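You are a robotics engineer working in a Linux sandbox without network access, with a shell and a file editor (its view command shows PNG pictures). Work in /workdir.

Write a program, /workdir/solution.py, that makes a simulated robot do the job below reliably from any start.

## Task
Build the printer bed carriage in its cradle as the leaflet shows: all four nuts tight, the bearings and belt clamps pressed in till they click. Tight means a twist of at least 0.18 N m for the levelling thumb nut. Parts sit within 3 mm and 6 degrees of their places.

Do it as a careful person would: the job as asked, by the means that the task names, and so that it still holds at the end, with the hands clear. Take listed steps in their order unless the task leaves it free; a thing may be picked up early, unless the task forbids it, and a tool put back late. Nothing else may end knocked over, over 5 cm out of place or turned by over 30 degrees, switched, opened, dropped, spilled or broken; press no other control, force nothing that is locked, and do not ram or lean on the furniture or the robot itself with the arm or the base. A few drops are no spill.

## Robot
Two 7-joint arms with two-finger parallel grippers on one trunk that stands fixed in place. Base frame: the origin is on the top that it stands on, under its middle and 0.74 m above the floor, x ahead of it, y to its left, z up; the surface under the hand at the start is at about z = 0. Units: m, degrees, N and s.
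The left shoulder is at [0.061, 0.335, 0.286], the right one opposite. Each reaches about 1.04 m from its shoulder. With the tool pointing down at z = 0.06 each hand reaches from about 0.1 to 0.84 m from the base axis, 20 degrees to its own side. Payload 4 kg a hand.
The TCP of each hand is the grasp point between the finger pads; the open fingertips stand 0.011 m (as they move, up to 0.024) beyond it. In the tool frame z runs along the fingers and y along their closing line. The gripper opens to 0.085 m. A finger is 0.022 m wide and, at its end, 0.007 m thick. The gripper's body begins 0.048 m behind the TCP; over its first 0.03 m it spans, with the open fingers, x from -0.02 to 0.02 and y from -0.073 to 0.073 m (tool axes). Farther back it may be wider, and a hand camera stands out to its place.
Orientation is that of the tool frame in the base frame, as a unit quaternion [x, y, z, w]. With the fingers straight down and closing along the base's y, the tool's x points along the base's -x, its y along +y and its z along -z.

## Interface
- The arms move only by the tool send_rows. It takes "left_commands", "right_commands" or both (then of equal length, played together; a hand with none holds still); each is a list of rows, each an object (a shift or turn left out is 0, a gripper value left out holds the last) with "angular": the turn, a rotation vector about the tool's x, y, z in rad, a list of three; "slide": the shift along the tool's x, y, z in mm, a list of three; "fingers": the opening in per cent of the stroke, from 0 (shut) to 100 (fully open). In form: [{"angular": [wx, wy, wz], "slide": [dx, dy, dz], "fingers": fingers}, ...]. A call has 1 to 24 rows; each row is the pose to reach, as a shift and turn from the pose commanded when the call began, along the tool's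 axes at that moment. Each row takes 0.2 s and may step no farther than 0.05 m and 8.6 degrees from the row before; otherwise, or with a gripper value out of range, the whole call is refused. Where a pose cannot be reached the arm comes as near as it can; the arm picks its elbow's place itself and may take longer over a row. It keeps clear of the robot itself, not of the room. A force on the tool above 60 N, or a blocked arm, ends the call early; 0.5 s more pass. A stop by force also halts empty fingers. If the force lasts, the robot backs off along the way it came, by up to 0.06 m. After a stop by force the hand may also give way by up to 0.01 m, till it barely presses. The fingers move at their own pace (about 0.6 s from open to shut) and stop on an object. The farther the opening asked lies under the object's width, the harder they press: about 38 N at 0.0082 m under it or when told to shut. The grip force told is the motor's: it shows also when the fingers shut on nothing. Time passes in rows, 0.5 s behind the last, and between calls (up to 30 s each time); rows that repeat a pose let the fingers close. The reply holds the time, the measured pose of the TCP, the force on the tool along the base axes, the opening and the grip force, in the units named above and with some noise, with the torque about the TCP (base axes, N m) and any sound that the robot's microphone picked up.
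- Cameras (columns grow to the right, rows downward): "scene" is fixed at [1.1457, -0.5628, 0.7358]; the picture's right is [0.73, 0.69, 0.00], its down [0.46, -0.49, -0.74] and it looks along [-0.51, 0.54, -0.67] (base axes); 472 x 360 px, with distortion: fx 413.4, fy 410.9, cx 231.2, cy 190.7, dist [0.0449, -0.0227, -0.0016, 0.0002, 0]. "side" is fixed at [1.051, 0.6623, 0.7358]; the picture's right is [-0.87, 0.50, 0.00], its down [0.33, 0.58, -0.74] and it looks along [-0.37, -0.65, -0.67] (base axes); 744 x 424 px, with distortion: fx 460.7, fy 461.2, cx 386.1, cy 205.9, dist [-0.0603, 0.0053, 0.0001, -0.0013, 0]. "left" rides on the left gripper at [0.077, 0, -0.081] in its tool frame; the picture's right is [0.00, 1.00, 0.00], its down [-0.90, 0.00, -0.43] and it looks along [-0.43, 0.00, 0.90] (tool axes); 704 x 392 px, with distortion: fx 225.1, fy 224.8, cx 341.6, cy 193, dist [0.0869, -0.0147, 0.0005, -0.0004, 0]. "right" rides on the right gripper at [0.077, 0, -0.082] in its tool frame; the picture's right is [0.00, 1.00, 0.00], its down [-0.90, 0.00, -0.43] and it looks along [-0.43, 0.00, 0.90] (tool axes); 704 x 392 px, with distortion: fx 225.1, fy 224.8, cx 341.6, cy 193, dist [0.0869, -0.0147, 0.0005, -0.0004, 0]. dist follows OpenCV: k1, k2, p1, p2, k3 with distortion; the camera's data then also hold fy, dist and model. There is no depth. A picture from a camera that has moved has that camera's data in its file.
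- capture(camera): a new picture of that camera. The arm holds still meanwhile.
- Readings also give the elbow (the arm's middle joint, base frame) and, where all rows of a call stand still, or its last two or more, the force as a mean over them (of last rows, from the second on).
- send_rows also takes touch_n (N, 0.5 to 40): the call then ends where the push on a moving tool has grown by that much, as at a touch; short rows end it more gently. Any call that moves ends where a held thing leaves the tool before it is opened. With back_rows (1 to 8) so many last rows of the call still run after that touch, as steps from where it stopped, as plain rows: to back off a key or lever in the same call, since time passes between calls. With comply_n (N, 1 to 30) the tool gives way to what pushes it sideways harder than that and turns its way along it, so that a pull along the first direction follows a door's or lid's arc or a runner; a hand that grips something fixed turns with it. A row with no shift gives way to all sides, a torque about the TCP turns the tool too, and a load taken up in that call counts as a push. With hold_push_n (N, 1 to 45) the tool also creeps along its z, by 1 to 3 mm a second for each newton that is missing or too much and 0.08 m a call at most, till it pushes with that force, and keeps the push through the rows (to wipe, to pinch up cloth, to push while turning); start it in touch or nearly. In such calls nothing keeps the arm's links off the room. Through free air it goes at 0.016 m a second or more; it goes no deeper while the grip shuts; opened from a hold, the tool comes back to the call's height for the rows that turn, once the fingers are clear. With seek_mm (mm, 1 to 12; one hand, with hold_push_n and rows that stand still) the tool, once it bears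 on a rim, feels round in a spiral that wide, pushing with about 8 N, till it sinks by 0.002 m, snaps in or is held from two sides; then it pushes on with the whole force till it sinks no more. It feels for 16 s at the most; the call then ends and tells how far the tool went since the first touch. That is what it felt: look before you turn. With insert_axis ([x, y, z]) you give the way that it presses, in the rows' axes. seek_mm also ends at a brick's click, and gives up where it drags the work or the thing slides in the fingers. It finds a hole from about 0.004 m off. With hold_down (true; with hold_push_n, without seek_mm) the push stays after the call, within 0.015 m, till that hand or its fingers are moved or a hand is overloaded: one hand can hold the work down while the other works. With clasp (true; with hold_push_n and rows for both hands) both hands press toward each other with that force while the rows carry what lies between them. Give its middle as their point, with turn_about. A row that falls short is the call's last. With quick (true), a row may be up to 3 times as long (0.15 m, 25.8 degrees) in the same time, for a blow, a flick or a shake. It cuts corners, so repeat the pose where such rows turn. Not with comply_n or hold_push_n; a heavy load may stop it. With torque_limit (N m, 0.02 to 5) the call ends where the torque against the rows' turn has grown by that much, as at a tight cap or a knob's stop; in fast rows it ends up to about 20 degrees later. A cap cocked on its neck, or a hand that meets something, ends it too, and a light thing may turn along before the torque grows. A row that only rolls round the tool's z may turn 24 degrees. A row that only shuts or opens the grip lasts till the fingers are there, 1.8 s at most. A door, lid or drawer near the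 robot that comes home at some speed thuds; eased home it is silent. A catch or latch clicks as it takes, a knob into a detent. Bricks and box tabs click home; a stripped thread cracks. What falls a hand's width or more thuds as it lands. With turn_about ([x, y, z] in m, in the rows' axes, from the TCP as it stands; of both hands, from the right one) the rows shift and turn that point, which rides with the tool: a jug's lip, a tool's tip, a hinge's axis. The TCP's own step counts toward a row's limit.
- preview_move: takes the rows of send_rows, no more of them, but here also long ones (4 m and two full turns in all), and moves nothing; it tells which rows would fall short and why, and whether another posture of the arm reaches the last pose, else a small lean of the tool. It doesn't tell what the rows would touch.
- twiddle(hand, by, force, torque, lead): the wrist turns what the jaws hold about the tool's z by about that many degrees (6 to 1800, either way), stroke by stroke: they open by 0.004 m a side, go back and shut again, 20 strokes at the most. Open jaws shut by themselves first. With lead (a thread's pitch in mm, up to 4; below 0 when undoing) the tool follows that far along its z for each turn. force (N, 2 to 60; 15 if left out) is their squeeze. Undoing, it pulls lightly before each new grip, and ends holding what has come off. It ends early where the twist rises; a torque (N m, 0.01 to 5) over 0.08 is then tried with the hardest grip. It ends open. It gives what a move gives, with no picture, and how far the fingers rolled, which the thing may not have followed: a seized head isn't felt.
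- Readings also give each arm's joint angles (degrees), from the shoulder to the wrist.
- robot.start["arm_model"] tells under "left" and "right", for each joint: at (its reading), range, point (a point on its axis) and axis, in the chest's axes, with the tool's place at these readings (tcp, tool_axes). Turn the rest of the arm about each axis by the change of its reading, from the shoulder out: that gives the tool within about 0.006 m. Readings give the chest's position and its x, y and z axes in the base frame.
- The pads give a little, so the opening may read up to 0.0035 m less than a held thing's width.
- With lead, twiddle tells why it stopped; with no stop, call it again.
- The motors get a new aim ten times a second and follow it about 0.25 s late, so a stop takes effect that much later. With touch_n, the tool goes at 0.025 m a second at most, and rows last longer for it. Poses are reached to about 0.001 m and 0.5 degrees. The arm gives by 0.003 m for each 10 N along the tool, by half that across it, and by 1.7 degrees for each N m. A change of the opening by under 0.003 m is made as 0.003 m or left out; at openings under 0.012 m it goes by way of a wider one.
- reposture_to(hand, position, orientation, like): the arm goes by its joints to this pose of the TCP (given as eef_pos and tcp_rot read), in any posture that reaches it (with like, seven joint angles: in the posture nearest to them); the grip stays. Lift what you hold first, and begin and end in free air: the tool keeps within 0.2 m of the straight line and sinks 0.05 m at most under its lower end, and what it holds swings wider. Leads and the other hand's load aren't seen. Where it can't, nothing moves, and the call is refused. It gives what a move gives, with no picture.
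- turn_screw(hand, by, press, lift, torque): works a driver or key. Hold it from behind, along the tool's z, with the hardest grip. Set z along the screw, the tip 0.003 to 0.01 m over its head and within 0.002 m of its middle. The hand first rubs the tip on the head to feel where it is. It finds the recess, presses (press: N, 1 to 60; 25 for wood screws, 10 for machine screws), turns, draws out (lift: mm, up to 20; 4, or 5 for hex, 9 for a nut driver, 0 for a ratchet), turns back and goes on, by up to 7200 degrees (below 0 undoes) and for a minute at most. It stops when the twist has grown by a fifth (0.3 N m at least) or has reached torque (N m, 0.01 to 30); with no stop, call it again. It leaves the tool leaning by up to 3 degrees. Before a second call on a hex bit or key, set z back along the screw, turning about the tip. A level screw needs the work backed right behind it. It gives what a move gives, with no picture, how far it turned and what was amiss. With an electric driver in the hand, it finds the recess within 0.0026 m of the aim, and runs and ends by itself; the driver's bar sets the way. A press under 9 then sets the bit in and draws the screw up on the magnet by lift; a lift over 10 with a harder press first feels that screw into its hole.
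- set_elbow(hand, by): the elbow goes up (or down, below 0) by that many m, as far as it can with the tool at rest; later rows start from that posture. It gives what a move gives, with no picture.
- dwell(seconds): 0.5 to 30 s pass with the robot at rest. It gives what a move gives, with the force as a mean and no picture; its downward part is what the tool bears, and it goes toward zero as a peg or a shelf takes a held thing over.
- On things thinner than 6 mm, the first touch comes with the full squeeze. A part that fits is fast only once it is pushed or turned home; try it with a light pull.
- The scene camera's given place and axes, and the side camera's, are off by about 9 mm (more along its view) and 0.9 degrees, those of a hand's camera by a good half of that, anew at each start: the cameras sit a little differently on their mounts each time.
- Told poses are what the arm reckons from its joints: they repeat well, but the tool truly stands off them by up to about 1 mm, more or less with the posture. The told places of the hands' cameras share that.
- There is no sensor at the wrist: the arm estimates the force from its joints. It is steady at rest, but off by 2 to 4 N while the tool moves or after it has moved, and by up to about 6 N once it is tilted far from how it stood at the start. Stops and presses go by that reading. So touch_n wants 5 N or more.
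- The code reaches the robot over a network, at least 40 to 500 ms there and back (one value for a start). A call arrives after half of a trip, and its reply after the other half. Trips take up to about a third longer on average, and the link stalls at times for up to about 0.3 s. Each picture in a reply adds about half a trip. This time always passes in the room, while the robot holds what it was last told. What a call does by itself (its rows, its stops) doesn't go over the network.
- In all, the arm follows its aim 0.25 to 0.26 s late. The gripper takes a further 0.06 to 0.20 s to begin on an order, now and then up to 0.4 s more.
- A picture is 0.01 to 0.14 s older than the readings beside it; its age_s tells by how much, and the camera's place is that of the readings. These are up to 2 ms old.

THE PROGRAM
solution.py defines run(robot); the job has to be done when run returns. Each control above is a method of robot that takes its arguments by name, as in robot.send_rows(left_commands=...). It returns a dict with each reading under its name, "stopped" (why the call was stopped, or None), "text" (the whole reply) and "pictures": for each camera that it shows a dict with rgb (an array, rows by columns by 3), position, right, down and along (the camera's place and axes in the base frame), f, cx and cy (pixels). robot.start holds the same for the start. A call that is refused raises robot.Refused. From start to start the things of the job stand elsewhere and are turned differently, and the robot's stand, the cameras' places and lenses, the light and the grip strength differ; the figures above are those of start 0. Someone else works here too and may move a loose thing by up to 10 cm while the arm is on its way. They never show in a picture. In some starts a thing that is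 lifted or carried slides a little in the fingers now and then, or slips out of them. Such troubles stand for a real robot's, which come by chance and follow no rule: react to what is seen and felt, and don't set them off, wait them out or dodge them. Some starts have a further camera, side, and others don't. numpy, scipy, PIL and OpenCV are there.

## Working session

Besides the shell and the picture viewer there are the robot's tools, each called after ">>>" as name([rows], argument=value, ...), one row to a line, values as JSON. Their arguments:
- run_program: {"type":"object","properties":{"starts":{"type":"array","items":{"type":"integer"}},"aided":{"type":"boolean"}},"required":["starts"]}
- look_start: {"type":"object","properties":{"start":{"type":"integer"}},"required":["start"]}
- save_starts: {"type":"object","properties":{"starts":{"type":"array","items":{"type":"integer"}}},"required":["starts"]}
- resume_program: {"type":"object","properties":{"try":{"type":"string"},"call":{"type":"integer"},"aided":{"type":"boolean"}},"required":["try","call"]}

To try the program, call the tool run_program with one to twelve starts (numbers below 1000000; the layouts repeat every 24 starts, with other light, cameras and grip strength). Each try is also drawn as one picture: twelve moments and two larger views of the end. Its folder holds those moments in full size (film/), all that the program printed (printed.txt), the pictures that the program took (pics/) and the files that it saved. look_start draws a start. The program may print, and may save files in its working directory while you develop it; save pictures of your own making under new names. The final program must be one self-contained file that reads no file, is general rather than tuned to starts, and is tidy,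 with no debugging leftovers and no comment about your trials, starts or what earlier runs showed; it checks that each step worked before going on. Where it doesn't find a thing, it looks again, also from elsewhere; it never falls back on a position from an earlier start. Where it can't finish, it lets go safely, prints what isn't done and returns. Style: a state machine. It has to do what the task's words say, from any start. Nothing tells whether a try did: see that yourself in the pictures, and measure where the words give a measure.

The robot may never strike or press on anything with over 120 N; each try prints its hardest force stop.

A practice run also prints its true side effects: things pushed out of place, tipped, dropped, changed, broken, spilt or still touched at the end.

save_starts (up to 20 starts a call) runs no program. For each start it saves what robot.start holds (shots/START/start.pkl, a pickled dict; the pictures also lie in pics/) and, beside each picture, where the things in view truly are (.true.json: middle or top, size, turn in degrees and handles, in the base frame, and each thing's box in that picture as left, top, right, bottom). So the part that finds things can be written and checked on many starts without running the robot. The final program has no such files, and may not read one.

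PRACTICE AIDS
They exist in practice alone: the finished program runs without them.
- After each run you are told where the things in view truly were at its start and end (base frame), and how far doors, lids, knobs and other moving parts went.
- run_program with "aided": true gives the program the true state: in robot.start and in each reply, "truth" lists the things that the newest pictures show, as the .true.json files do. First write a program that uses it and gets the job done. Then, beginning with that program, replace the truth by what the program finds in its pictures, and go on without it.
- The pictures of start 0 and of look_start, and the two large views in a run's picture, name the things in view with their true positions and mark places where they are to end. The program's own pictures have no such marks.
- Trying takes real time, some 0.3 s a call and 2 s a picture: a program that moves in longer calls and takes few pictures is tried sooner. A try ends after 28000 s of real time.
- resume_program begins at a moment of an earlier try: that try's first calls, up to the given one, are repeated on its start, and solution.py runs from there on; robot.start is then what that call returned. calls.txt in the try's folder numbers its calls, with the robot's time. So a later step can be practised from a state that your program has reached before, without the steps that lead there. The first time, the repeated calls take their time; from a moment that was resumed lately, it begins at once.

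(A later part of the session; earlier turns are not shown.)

```bash
cd /workdir && ls -la . src dev && wc -l src/*.py dev/*.py
```

```text
.:
total 80
drwxr-xr-x  9 agent agent  4096 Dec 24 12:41 .
drwxr-xr-x 22 root  root   4096 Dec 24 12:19 ..
drwxr-xr-x  2 agent agent  4096 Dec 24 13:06 dev
drwxr-xr-x  2 agent agent  4096 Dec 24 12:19 pics
drwxr-xr-x 18 agent agent  4096 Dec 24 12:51 runs
drwxr-xr-x 26 agent agent  4096 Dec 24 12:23 shots
-rw-r--r--  1 agent agent 38374 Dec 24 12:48 solution.py
drwxr-xr-x  2 agent agent  4096 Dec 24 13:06 src
drwxr-xr-x  3 agent agent  4096 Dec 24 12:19 start0
drwxr-xr-x  2 agent agent  4096 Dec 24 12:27 v

dev:
total 10404
drwxr-xr-x 2 agent agent     4096 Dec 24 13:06 .
drwxr-xr-x 9 agent agent     4096 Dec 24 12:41 ..
-rw-r--r-- 1 agent agent      299 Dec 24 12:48 build.py
-rw-r--r-- 1 agent agent     2082 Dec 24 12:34 calib0.py
-rw-r--r-- 1 agent agent     1387 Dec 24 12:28 cam.py
-rw-r--r-- 1 agent agent      951 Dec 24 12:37 col.py
-rw-r--r-- 1 agent agent     1158 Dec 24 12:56 colplot.py
-rw-r--r-- 1 agent agent 10520426 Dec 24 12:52 colstat.pkl
-rw-r--r-- 1 agent agent     1762 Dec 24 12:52 colstat.py
-rw-r--r-- 1 agent agent     1308 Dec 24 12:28 crad.py
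-rw-r--r-- 1 agent agent     1466 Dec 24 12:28 cradles.pkl
-rw-r--r-- 1 agent agent     1381 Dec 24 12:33 edge.py
-rw-r--r-- 1 agent agent      509 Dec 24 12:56 hooks.py
-rw-r--r-- 1 agent agent     3080 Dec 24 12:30 kin.py
-rw-r--r-- 1 agent agent     2035 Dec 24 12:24 lib0.py
-rw-r--r-- 1 agent agent     6285 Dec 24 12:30 lib1.py
-rw-r--r-- 1 agent agent     3174 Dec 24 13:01 load.py
-rw-r--r-- 1 agent agent     2646 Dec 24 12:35 m1.py
-rw-r--r-- 1 agent agent      518 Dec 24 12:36 m2.py
-rw-r--r-- 1 agent agent     1151 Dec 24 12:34 meas.py
-rw-r--r-- 1 agent agent      661 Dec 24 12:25 mont.py
-rw-r--r-- 1 agent agent     1264 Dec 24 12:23 plot.py
-rw-r--r-- 1 agent agent     3615 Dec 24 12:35 sil.py
-rw-r--r-- 1 agent agent     2084 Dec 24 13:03 t_find.py
-rw-r--r-- 1 agent agent     1210 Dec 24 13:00 t_lens.py
-rw-r--r-- 1 agent agent     3026 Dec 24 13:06 t_plan.py
-rw-r--r-- 1 agent agent     1029 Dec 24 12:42 t_start.py
-rw-r--r-- 1 agent agent      732 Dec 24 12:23 truth.py
-rw-r--r-- 1 agent agent      503 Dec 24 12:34 tv.py
-rw-r--r-- 1 agent agent     1285 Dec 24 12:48 x_survey.py
-rw-r--r-- 1 agent agent      232 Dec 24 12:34 xl.npy
-rw-r--r-- 1 agent agent      232 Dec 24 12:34 xr.npy

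src:
total 80
drwxr-xr-x 2 agent agent 4096 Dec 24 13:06 .
drwxr-xr-x 9 agent agent 4096 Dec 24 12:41 ..
-rw-r--r-- 1 agent agent 4154 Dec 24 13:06 a_geometry.py
-rw-r--r-- 1 agent agent 5998 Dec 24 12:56 b_robot.py
-rw-r--r-- 1 agent agent 5018 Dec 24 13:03 c_view.py
-rw-r--r-- 1 agent agent 8172 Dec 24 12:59 d_fit.py
-rw-r--r-- 1 agent agent 7689 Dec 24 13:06 e_parts.py
-rw-r--r-- 1 agent agent 5558 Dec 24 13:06 ee_find.py
-rw-r--r-- 1 agent agent 7491 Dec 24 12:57 f_arm.py
-rw-r--r-- 1 agent agent 7644 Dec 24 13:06 g_station.py
-rw-r--r-- 1 agent agent 4163 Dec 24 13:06 h_plan.py
   136 src/a_geometry.py
   107 src/b_robot.py
   106 src/c_view.py
   155 src/d_fit.py
   175 src/e_parts.py
   122 src/ee_find.py
   156 src/f_arm.py
   152 src/g_station.py
    78 src/h_plan.py
     5 dev/build.py
    42 dev/calib0.py
    24 dev/cam.py
    16 dev/col.py
    18 dev/colplot.py
    25 dev/colstat.py
    25 dev/crad.py
    27 dev/edge.py
    12 dev/hooks.py
    65 dev/kin.py
    41 dev/lib0.py
   129 dev/lib1.py
    55 dev/load.py
    39 dev/m1.py
    13 dev/m2.py
    23 dev/meas.py
    13 dev/mont.py
    18 dev/plot.py
    60 dev/sil.py
    27 dev/t_find.py
    22 dev/t_lens.py
    47 dev/t_plan.py
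    18 dev/t_start.py
    14 dev/truth.py
     9 dev/tv.py
    23 dev/x_survey.py
  1997 total
```

```bash
cd /workdir && cat src/a_geometry.py src/b_robot.py src/c_view.py
```

```text
"""Builds the printer bed carriage in its cradle.

Order of work, as on the leaflet: bed, springs, carriage plate, thumb nuts, bearings, belt clamps.
Lengths are in metres and angles in radians; part drawings are given in millimetres.
A pose is a 4 x 4 matrix in the base frame unless said otherwise.
"""
from collections import namedtuple
from dataclasses import dataclass
from itertools import product

import cv2
import numpy as np
from scipy.optimize import least_squares
from scipy.sparse.csgraph import dijkstra
from scipy.spatial.transform import Rotation

MM = 0.001
DEG = np.pi / 180
X, Y, Z = np.eye(3)


class Trouble(Exception):
    """A step did not go as planned."""


# ---------------------------------------------------------------- geometry

def pose(position=(0, 0, 0), turn=(0, 0, 0)):
    matrix = np.eye(4)
    matrix[:3, :3] = Rotation.from_rotvec(turn).as_matrix()
    matrix[:3, 3] = position
    return matrix


def shift(x=0.0, y=0.0, z=0.0):
    return pose((x, y, z))


def spin(axis, angle):
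    return pose(turn=axis * angle)


def inverse(matrix):
    return np.linalg.inv(matrix)


def carry(matrix, points):
    return np.asarray(points) @ matrix[:3, :3].T + matrix[:3, 3]


def placed(matrix, solids):
    return [carry(matrix, solid) for solid in solids]


def turn_of(matrix):
    return Rotation.from_matrix(matrix[:3, :3]).as_rotvec()


def yaw_of(matrix):
    return np.arctan2(matrix[1, 0], matrix[0, 0])


def tilt_of(matrix):
    return np.arccos(np.clip(matrix[2, 2], -1, 1))


def norm(vectors):
    return np.linalg.norm(vectors, axis=-1)


def apart(first, second):
    """Level distance between two poses."""
    return norm(first[:2, 3] - second[:2, 3])


def between(first, second, share):
    blend = first @ pose(turn=share * turn_of(inverse(first) @ second))
    blend[:3, 3] = first[:3, 3] + share * (second[:3, 3] - first[:3, 3])
    return blend


def raised(matrix, height):
    return shift(z=height) @ matrix


def pointing(heading, lean):
    """The tool pointing down, its camera toward the heading and its fingers leaning that way."""
    return spin(Z, heading) @ spin(Y, -lean) @ spin(X, np.pi)


def block(x0, x1, y0, y1, z0, z1):
    """Corners of a box drawn in millimetres."""
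    return np.array(list(product((x0, x1), (y0, y1), (z0, z1)))) * MM


def rod(x, y, z0, z1, radius, sides=24):
    """Corners of an upright cylinder drawn in millimetres."""
    angles = np.arange(sides) * 2 * np.pi / sides
    return np.array([(x + radius * np.cos(a), y + radius * np.sin(a), z) for z in (z0, z1) for a in angles]) * MM


def covers(place, solids, point, margin=0.0):
    """Whether a point lies over or under the outline box of some solids."""
    corners, local = np.vstack(solids)[:, :2], carry(inverse(place), point)[:2]
    return bool((local >= corners.min(0) - margin).all() and (local <= corners.max(0) + margin).all())


class Obstacles:
    """Boxes and balls that the arm has to keep off."""

    def __init__(self):
        self.frames, self.halves = [], []
        self.balls = np.zeros((0, 4))

    def add(self, place, solids):
        for solid in solids:
            low, high = solid.min(0), solid.max(0)
            self.frames.append(inverse(place @ pose((low + high) / 2))[:3])
            self.halves.append((high - low) / 2)

    def add_balls(self, balls):
        self.balls = np.vstack([self.balls, balls])

    def gaps(self, balls):
        """For each of these balls (x, y, z, radius), the gap to the nearest obstacle."""
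        centres = balls[:, :3]
        frames = np.array(self.frames)
        beyond = np.abs(centres @ frames[:, :, :3].transpose(0, 2, 1) + frames[:, None, :, 3])
        beyond -= np.array(self.halves)[:, None]
        to_boxes = norm(np.maximum(beyond, 0)) + np.minimum(beyond.max(-1), 0)
        to_balls = norm(centres - self.balls[:, None, :3]) - self.balls[:, 3:]
        return np.vstack([to_boxes, to_balls]).min(0) - balls[:, 3]

    def clearance(self, balls):
        """The least gap between any of these balls and the obstacles or the bench."""
        return min(self.gaps(balls).min(), (balls[:, 2] - balls[:, 3]).min())
# ---------------------------------------------------------------- the robot's build

STROKE = 0.085
PAD_HALF_WIDTH = 0.011
PAD_THICKNESS = 0.007
PAD_LENGTH = 0.0375
CAMERA_AT = np.array([0.077, 0.0, -0.081])
CAMERA_LOOKS = np.array([-0.43, 0.0, 0.903])
CAMERA_DOWN = np.array([-0.903, 0.0, -0.43])
HAND_BALLS = np.array([(0, 22, -69, 21), (0, -22, -69, 21), (0, 0, -105, 39), (0, 0, -140, 43), (0, 0, -180, 48),
                       (0, 0, -225, 52), (0, 0, -268, 58), (0, 0, -310, 68), (82, 0, -92, 30),
                       (50, 0, -120, 24), (50, 0, -168, 34)]) * MM
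TRUNK = [block(-85, 85, -85, 85, 0, 130), block(-60, 60, -60, 60, 0, 900)]

# For each joint: the range that may be used and the range that is comfortable, in degrees.
JOINT_USABLE = np.array([(-165, 165), (-20, 110), (-1, 1), (17, 141), (-140, 140), (14, 112), (-163, 163)]) * DEG
JOINT_EASY = np.array([(-120, 120), (0, 80), (-1, 1), (45, 125), (-50, 50), (35, 95), (-100, 100)]) * DEG
JOINT_STRAIN = np.array([0.3, 1.0, 0.0, 12.0, 0.6, 7.0, 1.0])


def reach_of_fingers(opening):
    """How far the fingertips stand beyond the TCP; the pads swing on links as they shut."""
    link, open_offset = 0.05715, 0.0376
    offset = open_offset - (STROKE - opening) / 2
    return 0.0105 + np.sqrt(link ** 2 - offset ** 2) - np.sqrt(link ** 2 - open_offset ** 2)


def hand_balls(opening):
    """The hand as balls (x, y, z, radius) in the tool frame; the pads are a lattice of points."""
    tip, half = reach_of_fingers(opening), opening / 2
    finger = [(x, half + y, tip - z, 0.0) for x in np.linspace(-PAD_HALF_WIDTH, PAD_HALF_WIDTH, 6)
              for y in (0, PAD_THICKNESS / 2, PAD_THICKNESS) for z in (0, 0.005, 0.011, 0.018)]
    finger += [(0, half + 0.007, tip - 0.018, 0.007), (0, half + 0.009, tip - 0.032, 0.011),
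               (0, half + 0.013, tip - 0.050, 0.017), (0, 0.5 * half + 0.031, -0.066, 0.021)]
    finger = np.array(finger)
    return np.vstack([finger, finger * (1, -1, 1, 1), HAND_BALLS])


def finger_solids(opening):
    """The fingers as they hide things from the hand's camera, in the tool frame."""
    tip, half = reach_of_fingers(opening) / MM, opening / 2 / MM
    pad = block(-11, 11, half, half + 7, tip - 38, tip - 1)
    holder = np.vstack([block(-7, 7, half, half + 13, tip - 12, tip - 11),
                        block(-13, 13, half + 2, half + 20, tip - 50, tip - 42)])
    links = np.vstack([block(-19, 19, half + 2, half + 24, tip - 44, tip - 42), block(-20, 20, 8, 80, -62, -60),
                       block(-15, 15, half + 20, half + 44, tip - 56, tip - 48)])
    palm = block(-25, 25, 0, 40, -70, -51)
    return [solid * (1, side, 1) for solid in (pad, holder, links, palm) for side in (1, -1)]


def moved_balls(matrix, balls):
    return np.column_stack([carry(matrix, balls[:, :3]), balls[:, 3]])


class Kinematics:
    """One arm's joints, with a closed solution for the posture that has the elbow straight up."""

    def __init__(self, model, readings):
        chest = pose(readings["chest position"])
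        chest[:3, :3] = np.array(readings["chest axes"]).T
        self.points = carry(chest, model["point"])
        self.axes = np.array(model["axis"]) @ chest[:3, :3].T
        self.axes /= norm(self.axes)[:, None]
        self.tool = chest @ pose(model["tcp"], Rotation.from_matrix(np.array(model["tool_axes"]).T).as_rotvec())
        self.points, self.axes, self.tool = self.forward(-np.radians(model["at"]))
        self.signs = np.sign(self.axes[:, 1] + self.axes[:, 2])
        self.shoulder = np.append(self.points[0, :2], self.points[1, 2])
        self.upper_arm, self.forearm, self.hand = np.diff(np.append(self.points[1::2, 2], self.tool[2, 3]))

    def forward(self, joints):
        """Points on the joints, their axes and the tool's pose."""
        motion = np.eye(4)
        points, axes = [], []
        for point, axis, step in zip(self.points, self.axes,
                                     Rotation.from_rotvec(self.axes * joints[:, None]).as_matrix()):
            points.append(carry(motion, point))
            axes.append(motion[:3, :3] @ axis)
            motion[:3, 3] += motion[:3, :3] @ (point - step @ point)
            motion[:3, :3] = motion[:3, :3] @ step
        return np.array(points), np.array(axes), motion @ self.tool

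    def solve(self, poses):
        """Joint angles and strain for each pose; the strain is infinite for a pose out of reach."""
        poses = np.reshape(poses, (-1, 4, 4))
        wrist = poses[:, :3, 3] - self.hand * poses[:, :3, 2] - self.shoulder
        swing = np.arctan2(wrist[:, 1], wrist[:, 0])
        cosine = (norm(wrist) ** 2 - self.upper_arm ** 2 - self.forearm ** 2) / (2 * self.upper_arm * self.forearm)
        elbow = np.arccos(np.clip(cosine, -1, 1))
        lift = np.arctan2(norm(wrist[:, :2]), wrist[:, 2]) - np.arctan2(
            self.forearm * np.sin(elbow), self.upper_arm + self.forearm * np.cos(elbow))
        forearm = Rotation.from_euler("ZY", np.column_stack([swing, lift + elbow])).as_matrix()
        rest = forearm.transpose(0, 2, 1) @ poses[:, :3, :3] @ self.tool[:3, :3].T
        joints = np.column_stack([swing, lift, 0 * lift, elbow, np.arctan2(rest[:, 1, 2], rest[:, 0, 2]),
                                  np.arccos(np.clip(rest[:, 2, 2], -1, 1)), np.arctan2(rest[:, 2, 1], -rest[:, 2, 0])])
        strain = (joints - np.clip(joints, *JOINT_EASY.T)) ** 2 @ JOINT_STRAIN
        strain[(joints != np.clip(joints, *JOINT_USABLE.T)).any(1)] = np.inf
        return joints * self.signs, strain

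    def link_balls(self, joints):
        """Upper arm and forearm as balls, and the tool's pose."""
        points, _, tool = self.forward(joints)
        shoulder, elbow, wrist = points[1::2]
        centres = [shoulder + share * (elbow - shoulder) for share in np.linspace(0.3, 1, 6)]
        centres += [elbow + share * (wrist - elbow) for share in np.linspace(0.2, 0.8, 4)]
        return np.column_stack([centres, np.full(len(centres), 0.062)]), tool


# ---------------------------------------------------------------- pictures

class View:
    """A picture with its camera's pose; `screens` are solids in front of it, such as the fingers."""

    def __init__(self, picture, correction=np.eye(4), gains=np.ones(3)):
        self.rgb = picture["rgb"]
        self.balance(gains)
        axes = np.column_stack([picture["right"], picture["down"], picture["along"]])
        self.told = pose(picture["position"], Rotation.from_matrix(axes).as_rotvec())
        self.correct(correction)
        self.focal = np.array([picture["f"], picture.get("fy", picture["f"])], float)
        self.centre = np.array([picture["cx"], picture["cy"]], float)
        self.distortion = np.array(picture.get("dist", np.zeros(5)), float)
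        self.size = np.array(self.rgb.shape[1::-1])
        self.tool = None
        self.screens = []

    def correct(self, correction):
        self.pose = self.told @ correction
        self.eye = self.pose[:3, 3]

    def balance(self, gains):
        self.rgb = (self.rgb * gains).astype(np.float32)
        self.maps = {}

    def map(self, colour):
        """How much each pixel has a colour."""
        if colour not in self.maps:
            self.maps[colour] = colour(self.rgb).astype(np.float32)
        return self.maps[colour]

    def flatten(self, points):
        """Where the points would show without the lens's distortion, per unit of focal length."""
        local = (np.asarray(points) - self.eye) @ self.pose[:3, :3]
        return local[..., :2] / np.maximum(local[..., 2:], 0.002)

    def project(self, points):
        flat = self.flatten(points)
        x, y = flat[..., 0], flat[..., 1]
        k1, k2, p1, p2, k3 = self.distortion
        square = np.minimum(x * x + y * y, 3.0)
        radial = 1 + square * (k1 + square * (k2 + square * k3))
        bent = np.stack([x * radial + 2 * p1 * x * y + p2 * (square + 2 * np.minimum(x * x, 3.0)),
                         y * radial + 2 * p2 * x * y + p1 * (square + 2 * np.minimum(y * y, 3.0))], -1)
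        return bent * self.focal + self.centre

    def meet(self, pixel, height):
        """Where the sight line through a pixel comes down to a height."""
        lens = np.array([(self.focal[0], 0, self.centre[0]), (0, self.focal[1], self.centre[1]), (0, 0, 1)])
        sight = self.pose[:3, :3] @ np.append(cv2.undistortPoints(np.array([[pixel]], float), lens, self.distortion), 1)
        return self.eye + sight * (height - self.eye[2]) / min(sight[2], -0.001)

    def inside(self, pixels, margin=0):
        return ((pixels >= margin) & (pixels <= self.size - 1 - margin)).all(-1)

    def shows(self, point, mask):
        pixel = self.project(point)
        return bool(self.inside(pixel) and mask[int(pixel[1]), int(pixel[0])])

    def paint(self, solids):
        """A mask of the pixels that these convex solids cover."""
        mask = np.zeros(self.rgb.shape[:2], np.uint8)
        for solid in solids:
            ring = solid[cv2.convexHull(self.flatten(solid).astype(np.float32), returnPoints=False)[:, 0]]
            shares = np.linspace(0, 1, 4, endpoint=False)[:, None]
            ring = (ring[:, None] + shares * (np.roll(ring, -1, 0) - ring)[:, None]).reshape(-1, 3)
            corners = np.clip(self.project(ring), -3000, 3000)
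            cv2.fillPoly(mask, [np.round(corners * 16).astype(np.int32)], 1, shift=4)
        return mask > 0

    def clear(self, screens=()):
        """A mask of the pixels that no screen hides."""
        return ~widen(self.paint([*self.screens, *screens]), 2)


class Chart:
    """A level grid over the bench, on which pictures are laid out as if seen from straight above."""

    def __init__(self, middle, half_size, cell, height):
        self.cell, self.height = cell, height
        self.origin = np.asarray(middle[:2]) - half_size
        xs, ys = (np.arange(int(2 * half / cell) + 1) * cell for half in np.broadcast_to(half_size, 2))
        self.points = np.stack(np.broadcast_arrays(self.origin[0] + xs[:, None], self.origin[1] + ys, height), -1)

    def overlay(self, views, colour, screens=()):
        """How much each cell has a colour, as a mean over the views that show it; steep and near views count most."""
        total, weights = 0.0, 1e-6
        for view in views:
            pixels = view.project(self.points).astype(np.float32)
            shown = cv2.remap(view.clear(screens).astype(np.float32), pixels, None, cv2.INTER_NEAREST)
            weight = shown * (view.eye[2] / norm(self.points - view.eye) ** 2) ** 2
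            total = total + weight * cv2.remap(view.map(colour), pixels, None, cv2.INTER_LINEAR)
            weights = weights + weight
        return (total / weights).astype(np.float32)


def widen(mask, pixels):
    return cv2.dilate(mask.astype(np.uint8), np.ones((2 * pixels + 1, 2 * pixels + 1), np.uint8)) > 0


def soft(value, low, high):
    """0 at `low` and beyond, rising to 1 at `high` and beyond."""
    return np.clip((value - low) / (high - low), 0, 1)
```

```bash
cd /workdir && cat src/d_fit.py src/e_parts.py
```

```text
# ---------------------------------------------------------------- fitting drawings to pictures

def match(chart, evidence, wanted, unwanted, yaws):
    """The place where the evidence fills the wanted shapes and avoids the others; gives its pose and score."""
    half = int(max(norm(solid[:, :2]).max() for solid in wanted + unwanted) / chart.cell) + 1
    best = (np.eye(4), -np.inf)
    for yaw in yaws:
        masks = np.zeros((2, 2 * half + 1, 2 * half + 1), np.float32)
        for mask, solids in zip(masks, (wanted, unwanted)):
            for solid in solids:
                corners = carry(spin(Z, yaw), solid)[:, 1::-1] / chart.cell + half
                cv2.fillConvexPoly(mask, cv2.convexHull(np.round(corners * 16).astype(np.int32)), 1, shift=4)
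        masks[1] *= 1 - masks[0]
        kernel = masks[0] / masks[0].sum() - masks[1] / masks[1].sum()
        scores = cv2.filter2D(evidence, -1, kernel, borderType=cv2.BORDER_CONSTANT)
        cell = np.unravel_index(scores.argmax(), scores.shape)
        if scores[cell] > best[1]:
            best = (shift(*chart.points[cell][:2]) @ spin(Z, yaw), float(scores[cell]))
    return best


def outline(view, solids, screens, spacing=2.5):
    """Points on the visible outline of a group of convex solids, and the outward directions in the picture."""
    hulls = []
    for solid in [*solids, *screens]:
        flat = view.flatten(solid) * view.focal[0]
        order = cv2.convexHull(flat.astype(np.float32), returnPoints=False)[:, 0]
        sides = np.roll(flat[order], -1, 0) - flat[order]
        lengths = np.maximum(norm(sides), 1e-6)
        hulls.append((solid[order], flat[order], sides[:, ::-1] * (1, -1) / lengths[:, None], lengths))
    points, normals = [], []
    for index, (ring, _, outward, lengths) in enumerate(hulls[:len(solids)]):
        ends = np.cumsum(lengths)
        along = np.arange(spacing / 2, ends[-1], max(spacing, ends[-1] / 400))
        side = np.searchsorted(ends, along)
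        shares = 1 - (ends[side] - along) / lengths[side]
        samples = ring[side] + shares[:, None] * (np.roll(ring, -1, 0) - ring)[side]
        probes = view.flatten(samples) * view.focal[0] + 1.5 * outward[side]
        keep = view.inside(view.project(samples), 6)
        for other, (_, corners, walls, _) in enumerate(hulls):
            if other != index:
                keep &= (probes @ walls.T - (corners * walls).sum(1)).max(1) > (1.0 if other < len(solids) else 2.5)
        points.append(samples[keep])
        normals.append(outward[side][keep])
    return np.vstack(points), np.vstack(normals)


def sample_across(image, pixels, normals, steps):
    """The image along short lines through the pixels, averaged over a narrow band."""
    lines = pixels[:, None] + steps[:, None] * normals[:, None]
    sideways = normals[:, None, ::-1] * (1, -1)
    return np.mean([cv2.remap(image, (lines + side * sideways).astype(np.float32), None, cv2.INTER_LINEAR,
                              borderMode=cv2.BORDER_REPLICATE) for side in (-0.8, 0, 0.8)], 0)


def find_edges(rgb, likeness, pixels, normals, reach):
    """Where a colour ends along each normal, to a fraction of a pixel, and whether it clearly ends there."""
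    steps = np.arange(-reach - 1.5, reach + 1.6, 0.5)
    profile = sample_across(likeness, pixels, normals, steps)
    drops = (profile[:, :-6] - profile[:, 6:]) * (1 - 0.25 * (steps[3:-3] / reach) ** 2)
    edges = pixels + steps[3:-3][drops.argmax(1), None] * normals
    found = drops.max(1) > 0.3
    window = np.arange(-2.25, 2.3, 0.5)
    for _ in range(2):
        colours = sample_across(rgb, edges, normals, window)
        inner, outer = colours[:, :1], colours[:, -1:]
        share = ((colours - outer) * (inner - outer)).sum(-1) / (((inner - outer) ** 2).sum(-1) + 1e-9)
        edges = edges + np.clip(0.5 * share.sum(1) - 2.5, -1, 1)[:, None] * normals
    return edges, found


def measure_outline(view, layers, place, reach, screens=()):
    """Pairs points of a drawing with the edges in the picture: points, normals, edges and how many were sought."""
    pairs, sought = [np.zeros((0, 7))], 0
    for layer in layers:
        points, normals = outline(view, placed(place, layer.solids),
                                  [*placed(place, layer.screens), *view.screens, *screens])
        if len(points):
            edges, found = find_edges(view.rgb, view.map(layer.colour), view.project(points), normals, reach)
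            pairs.append(np.hstack([carry(inverse(place), points), normals, edges])[found])
            sought += len(points)
    pairs = np.vstack(pairs)
    return pairs[:, :3], pairs[:, 3:5], pairs[:, 5:], sought


Layer = namedtuple("Layer", "colour solids screens", defaults=((),))
Fit = namedtuple("Fit", "pose support count")


def fit(views, layers, guess, frame, spread, reaches=(6, 4, 2, 2), screens=()):
    """Moves a drawing till its outline lies on the edges in the pictures.

    `spread` tells how far the guess may be off along and about the axes of `frame`, in millimetres and degrees.
    The support is the share of the outline that ends up on an edge.
    """
    def moved(change):
        return frame @ pose(change[:3] * spread[:3] * MM, change[3:] * spread[3:] * DEG) @ inverse(frame) @ guess

    def misses(change):
        place = moved(change)
        return np.concatenate([((view.project(carry(place, points)) - edges) * normals).sum(1)
                               for view, (points, normals, edges, _) in zip(views, pairs)])

    change = np.zeros(6)
    for reach in reaches:
        pairs = [measure_outline(view, layers, moved(change), reach, screens) for view in views]
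        if sum(len(pair[0]) for pair in pairs) < 6:
            return Fit(guess, 0.0, 0)
        for scale in (reach / 2, reach / 4, max(reach / 8, 0.5), max(reach / 8, 0.5)):
            miss = misses(change)
            slopes = np.column_stack([(misses(change + 0.01 * step) - miss) / 0.01 for step in np.eye(6)])
            weighted = slopes.T / (1 + (miss / scale) ** 2)
            change = change - np.linalg.solve(weighted @ slopes + np.eye(6), weighted @ miss + change)
    count = int((np.abs(misses(change)) < 1.0).sum())
    return Fit(moved(change), count / sum(pair[3] for pair in pairs), count)


def resemblance(view, layer, place, clear):
    """How well a colour fills the shape of a drawing and ends at its outline, from 0 to 1; None if it is hidden."""
    corners = view.project(carry(place, np.vstack(layer.solids)))
    if view.inside(corners).mean() < 0.5:
        return None
    left, top = np.maximum(corners.min(0).astype(int) - 8, 0)
    right, bottom = corners.max(0).astype(int) + 9
    window = np.s_[top:bottom, left:right]
    shape = view.paint(placed(place, layer.solids))[window]
    likeness, shown = view.map(layer.colour)[window], clear[window]
    if (shape & shown).sum() <= 0.5 * shape.sum():
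        return None
    rim = widen(shape, int(np.clip(np.sqrt(shape.sum()) / 4, 2, 7))) & ~shape
    return float(likeness[shape & shown].mean() - likeness[rim & shown].sum() / max((rim & shown).sum(), 1))


def calibrate(views, cradle):
    """Finds how a hand's camera sits on its mount from views of the cradle's mat; gives that and the cradle."""
    def unpack(values):
        return pose(values[:3] * MM, values[3:6] * DEG), cradle @ pose((*values[6:8] * MM, 0), Z * values[8] * DEG)

    def misses(values):
        correction, place = unpack(values)
        for view in views:
            view.correct(correction)
        return np.concatenate([((view.project(carry(place, points)) - edges) * normals).sum(1) + values[9]
                               for view, (points, normals, edges, _) in zip(views, pairs)] + [0.05 * values])

    values = np.zeros(10)
    for reach in (16, 10, 5, 3, 2):
        pairs = [measure_outline(view, MAT, unpack(values)[1], reach) for view in views]
        values = least_squares(misses, values, loss="soft_l1", f_scale=0.3).x
        support = (np.abs(misses(values)) < 0.8).sum() / (sum(pair[3] for pair in pairs) + 10)
    if support < 0.6:
        raise Trouble("the cradle's mat does not show clearly")
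    return unpack(values)


# ---------------------------------------------------------------- colours

def tint(rgb):
    """Hue in degrees (-180 to 180), saturation and value."""
    hue, saturation, value = np.moveaxis(cv2.cvtColor(rgb, cv2.COLOR_RGB2HSV), -1, 0)
    return (hue + 180) % 360 - 180, saturation, value


def green(rgb):
    red, middle, blue = np.moveaxis(rgb, -1, 0)
    return soft((middle - red) / (middle + 20), 0.02, 0.16) * soft((middle - blue) / (middle + 20), -0.1, 0.0)


def crimson(rgb):
    hue, saturation, value = tint(rgb)
    return soft(hue, 11, 6) * soft(hue, -30, -20) * soft(saturation, 0.25, 0.4) * soft(value, 20, 40)


def orange(rgb):
    hue, saturation, value = tint(rgb)
    return (soft(hue - 15 * saturation, 17.5, 13.5) * soft(hue, 4, 9) * soft(saturation, 0.25, 0.4)
            * soft(value, 20, 40))


def heater(rgb):
    hue, saturation, _ = tint(rgb)
    return soft(hue - 15 * saturation, 17.5, 13.5) * soft(hue, -20, -10) * soft(saturation, 0.18, 0.4)


def yellow(rgb):
    hue, saturation, _ = tint(rgb)
    coils = soft(hue, 35, 40) * soft(hue, 70, 60) * soft(saturation, 0.45, 0.6)
    return cv2.morphologyEx(coils, cv2.MORPH_CLOSE, cv2.getStructuringElement(cv2.MORPH_ELLIPSE, (5, 5)))


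def grey(rgb):
    red, middle, blue = np.moveaxis(rgb, -1, 0)
    return soft((red - blue) / (red + 15), 0.3, 0.15) * soft((middle - red) / (middle + 20), 0.16, 0.08)


def dark(rgb):
    return grey(rgb) * soft(rgb[..., 0] / np.percentile(rgb[::4, ::4, 0], 75), 0.9, 0.7)


def pale(rgb):
    return grey(rgb) * soft(rgb[..., 0] / np.percentile(rgb[::4, ::4, 0], 75), 0.6, 0.9)


# ---------------------------------------------------------------- the bench

CORNERS = list(product((1, -1), repeat=2))
MAT_TOP = 0.010
STOPS = ([block(sx * 37, sx * 63, sy * 79, sy * 88, 0, 20) for sx, sy in CORNERS]
         + [block(sx * 101, sx * 110, sy * 25, sy * 51, 0, 20) for sx, sy in CORNERS])
BOARD = block(-122, 122, -100, 100, 0, 10)
MAT = [Layer(green, [block(-100, 100, -78, 78, 9.9, 10)], STOPS)]

# Patches of the mat, of its board and of the bench, with their colours under neutral light.
SWATCHES = [([block(-95, 95, -72, 72, 9.9, 10)], (0.73, 1, 0.79)),
            ([block(-30, 30, side * 84, side * 94, 9.9, 10) for side in (1, -1)], (1.18, 1, 0.73)),
            ([block(-400, 400, side * 115, side * 170, 0, 0.1) for side in (1, -1)], (1.33, 1, 0.68))]

# The leaflet's frame is the middle of its foot line, with x toward the reader.
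LEAFLET = [block(-195, -step * 17, -215, 215, step * 33.5, step * 33.5 + 33.5) for step in range(8)]

# The bench's frame is the cradle's middle, with x away from the robot. Stock stands behind the work,
# and other people's things beside it.
SURROUNDINGS = [block(-600, -365, -700, 700, 0, 100), block(-600, 250, 660, 1500, 0, 270)]
WORKPLACE = block(-370, 210, -620, 640, 0, 0)
OVERVIEW = [(0.03, 0.3, 0), (-0.18, 0.3, 0), (0.03, -0.3, 0), (-0.18, -0.3, 0)]
LEAFLET_ANYWHERE = [solid * (1, 1.7, 1) - (0.27, 0, 0) for solid in LEAFLET]


# ---------------------------------------------------------------- the parts

Grasp = namedtuple("Grasp", "tool width cost")
LEANS = np.arange(-37.5, 46, 7.5) * DEG
HALF_TURN = [np.eye(4), spin(Z, np.pi)]
ANY_TURN = [spin(Z, angle) for angle in np.arange(0, 360, 15) * DEG]


@dataclass(eq=False)
class Kind:
    """A sort of part: how it looks, the room it takes, the ways it can lie, and how it may be held."""
    name: str
    count: int
    layers: list
    bulk: list
    rests: list
    symmetries: list
    grasps: list


def pinch(heading, lean, width, corner, cost=0.0):
    """A grasp with the lowest corner of the pads at `corner`: so far behind the part's axis, and so high."""
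    side = 1 if lean >= 0 else -1
    tool = (spin(Z, heading * DEG) @ shift(-side * corner[0] * MM, 0, corner[1] * MM) @ pointing(0, lean)
            @ shift(side * PAD_HALF_WIDTH, 0, -reach_of_fingers(width * MM)))
    return Grasp(tool, width * MM, cost + 0.8 * lean ** 2)


def top_grasps(heading, width, floor, cost=0.0):
    """Grasps from above at several leans, with the pads reaching down to a height."""
    return [pinch(heading, lean, width, (11 * np.cos(lean) * (1 - abs(lean) / (50 * DEG)), floor), cost)
            for lean in LEANS]


def tipping_grasps(heading, width, half_depth):
    """Slanted grasps whose pads clear the bench both when the part lies and when it stands."""
    return [pinch(heading, side * lean, width, (22 * np.cos(lean) - half_depth + 2, 2))
            for lean in np.arange(30, 66, 5) * DEG for side in (1, -1)]


BED_TOP = 4
STUD_TOP = 34
STUDS = [(sx * 85, sy * 63) for sx, sy in ((1, 1), (-1, -1), (-1, 1), (1, -1))]
TERMINAL = block(-15.5, 15.5, -11, 11, BED_TOP, 18)
STUD_RODS = [rod(x, y, BED_TOP, STUD_TOP, 2.5, 8) for x, y in STUDS]
BED = Kind(
    "heated bed", 1,
    [Layer(heater, [block(-96.8, 96.8, -74.5, 74.5, BED_TOP - 0.1, BED_TOP)], [TERMINAL, *STUD_RODS])],
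    [block(-100, 100, -78, 78, 0, BED_TOP), TERMINAL, *STUD_RODS],
    [np.eye(4)], HALF_TURN,
    top_grasps(0, 22, BED_TOP + 2.5) + top_grasps(90, 31, BED_TOP + 2.5))

SPRING_LENGTH = 20
COIL = rod(0, 0, 0, SPRING_LENGTH, 6)
SPRING = Kind(
    "levelling spring", 4, [Layer(yellow, [COIL])], [COIL],
    [np.eye(4), shift(-0.01, 0, 0.006) @ spin(Y, 90 * DEG)],
    ANY_TURN + [shift(z=SPRING_LENGTH * MM) @ spin(X, np.pi) @ turn for turn in ANY_TURN],
    top_grasps(0, 12, 7) + tipping_grasps(0, 12, 6))

PLATE_TOP = 4
PLATE_ARMS = [carry(shift(x * MM, y * MM) @ spin(Z, np.arctan2(np.sign(y) * 0.466, np.sign(x))),
                    block(-50, 0, -8.2, 8.2, 0, PLATE_TOP)) for x, y in STUDS]
PLATE_BODY = [block(-45.5, 45.5, -59.5, 59.5, 0, PLATE_TOP), *PLATE_ARMS,
              *(rod(x, y, 0, PLATE_TOP, 12.5) for x, y in STUDS)]
PLATE_FITTINGS = ([block(-33.5, 33.5, -9.6, 9.6, PLATE_TOP, 13), block(-12, 12, -9.5, 9.5, PLATE_TOP, 15)]
                  + [block(-25, 25, y - 5.6, y + 5.6, PLATE_TOP, 7) for y in (44, -44)]
                  + [block(sx * 24.5, sx * 27, sy * 33, sy * 55, PLATE_TOP, 12.7) for sx, sy in CORNERS]
                  + [block(sx * 14.5, sx * 24.5, y + sy * 8.2, y + sy * 11.3, PLATE_TOP, 18)
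                     for sx, sy in CORNERS for y in (44, -44)])
PLATE = Kind(
    "carriage plate", 1,
    [Layer(dark, PLATE_BODY, PLATE_FITTINGS), Layer(green, PLATE_FITTINGS)], PLATE_BODY + PLATE_FITTINGS,
    [np.eye(4)], HALF_TURN,
    top_grasps(0, 19, PLATE_TOP + 2) + top_grasps(90, 67, PLATE_TOP + 2))

WHEEL = rod(0, 0, 3, 13, 15.5)
NUT = Kind(
    "thumb nut", 4, [Layer(crimson, [WHEEL])], [WHEEL, rod(0, 0, 0, 3, 6)],
    [np.eye(4)], ANY_TURN,
    top_grasps(0, 31, 2.5))

# The bearing's frame is its middle, with x along its bore. Only its top looks grey: the rest mirrors the bench.
SLEEVE = carry(spin(Y, 90 * DEG), rod(0, 0, -22.5, 22.5, 7.5))
SHINE = np.vstack([SLEEVE[SLEEVE[:, 2] > 4.5 * MM], carry(spin(Y, 90 * DEG), rod(-1.7, 0, -14, 14, 5.8))])
BEARING = Kind(
    "linear bearing", 2, [Layer(grey, [SHINE])], [SLEEVE],
    [shift(z=0.0075)], HALF_TURN,
    top_grasps(90, 45, -0.5) + top_grasps(0, 15, -5, cost=0.3))

# The clamp's frame is the end of its tongue, with z toward its head.
CLAMP_SHAPE = [block(-7, 7, -6, 6, 0, 10), block(-9, 9, -8, 8, 10, 20)]
CLAMP = Kind(
    "belt clamp", 2, [Layer(orange, CLAMP_SHAPE)], CLAMP_SHAPE,
    [shift(0, 0.01, 0.008) @ spin(X, 90 * DEG), np.eye(4)], HALF_TURN,
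    top_grasps(90, 18, 12.5) + top_grasps(0, 16, 12.5) + tipping_grasps(90, 18, 8))

TRAY = block(-30, 30, -40, 40, 7.9, 8)
REST = Kind("bearing rest", 1, [Layer(grey, [TRAY])], [block(-30, 30, -40, 40, 0, 12)], [np.eye(4)], HALF_TURN, [])

FLAT = (BED, PLATE, REST)
SMALL = (SPRING, NUT, BEARING, CLAMP)
```

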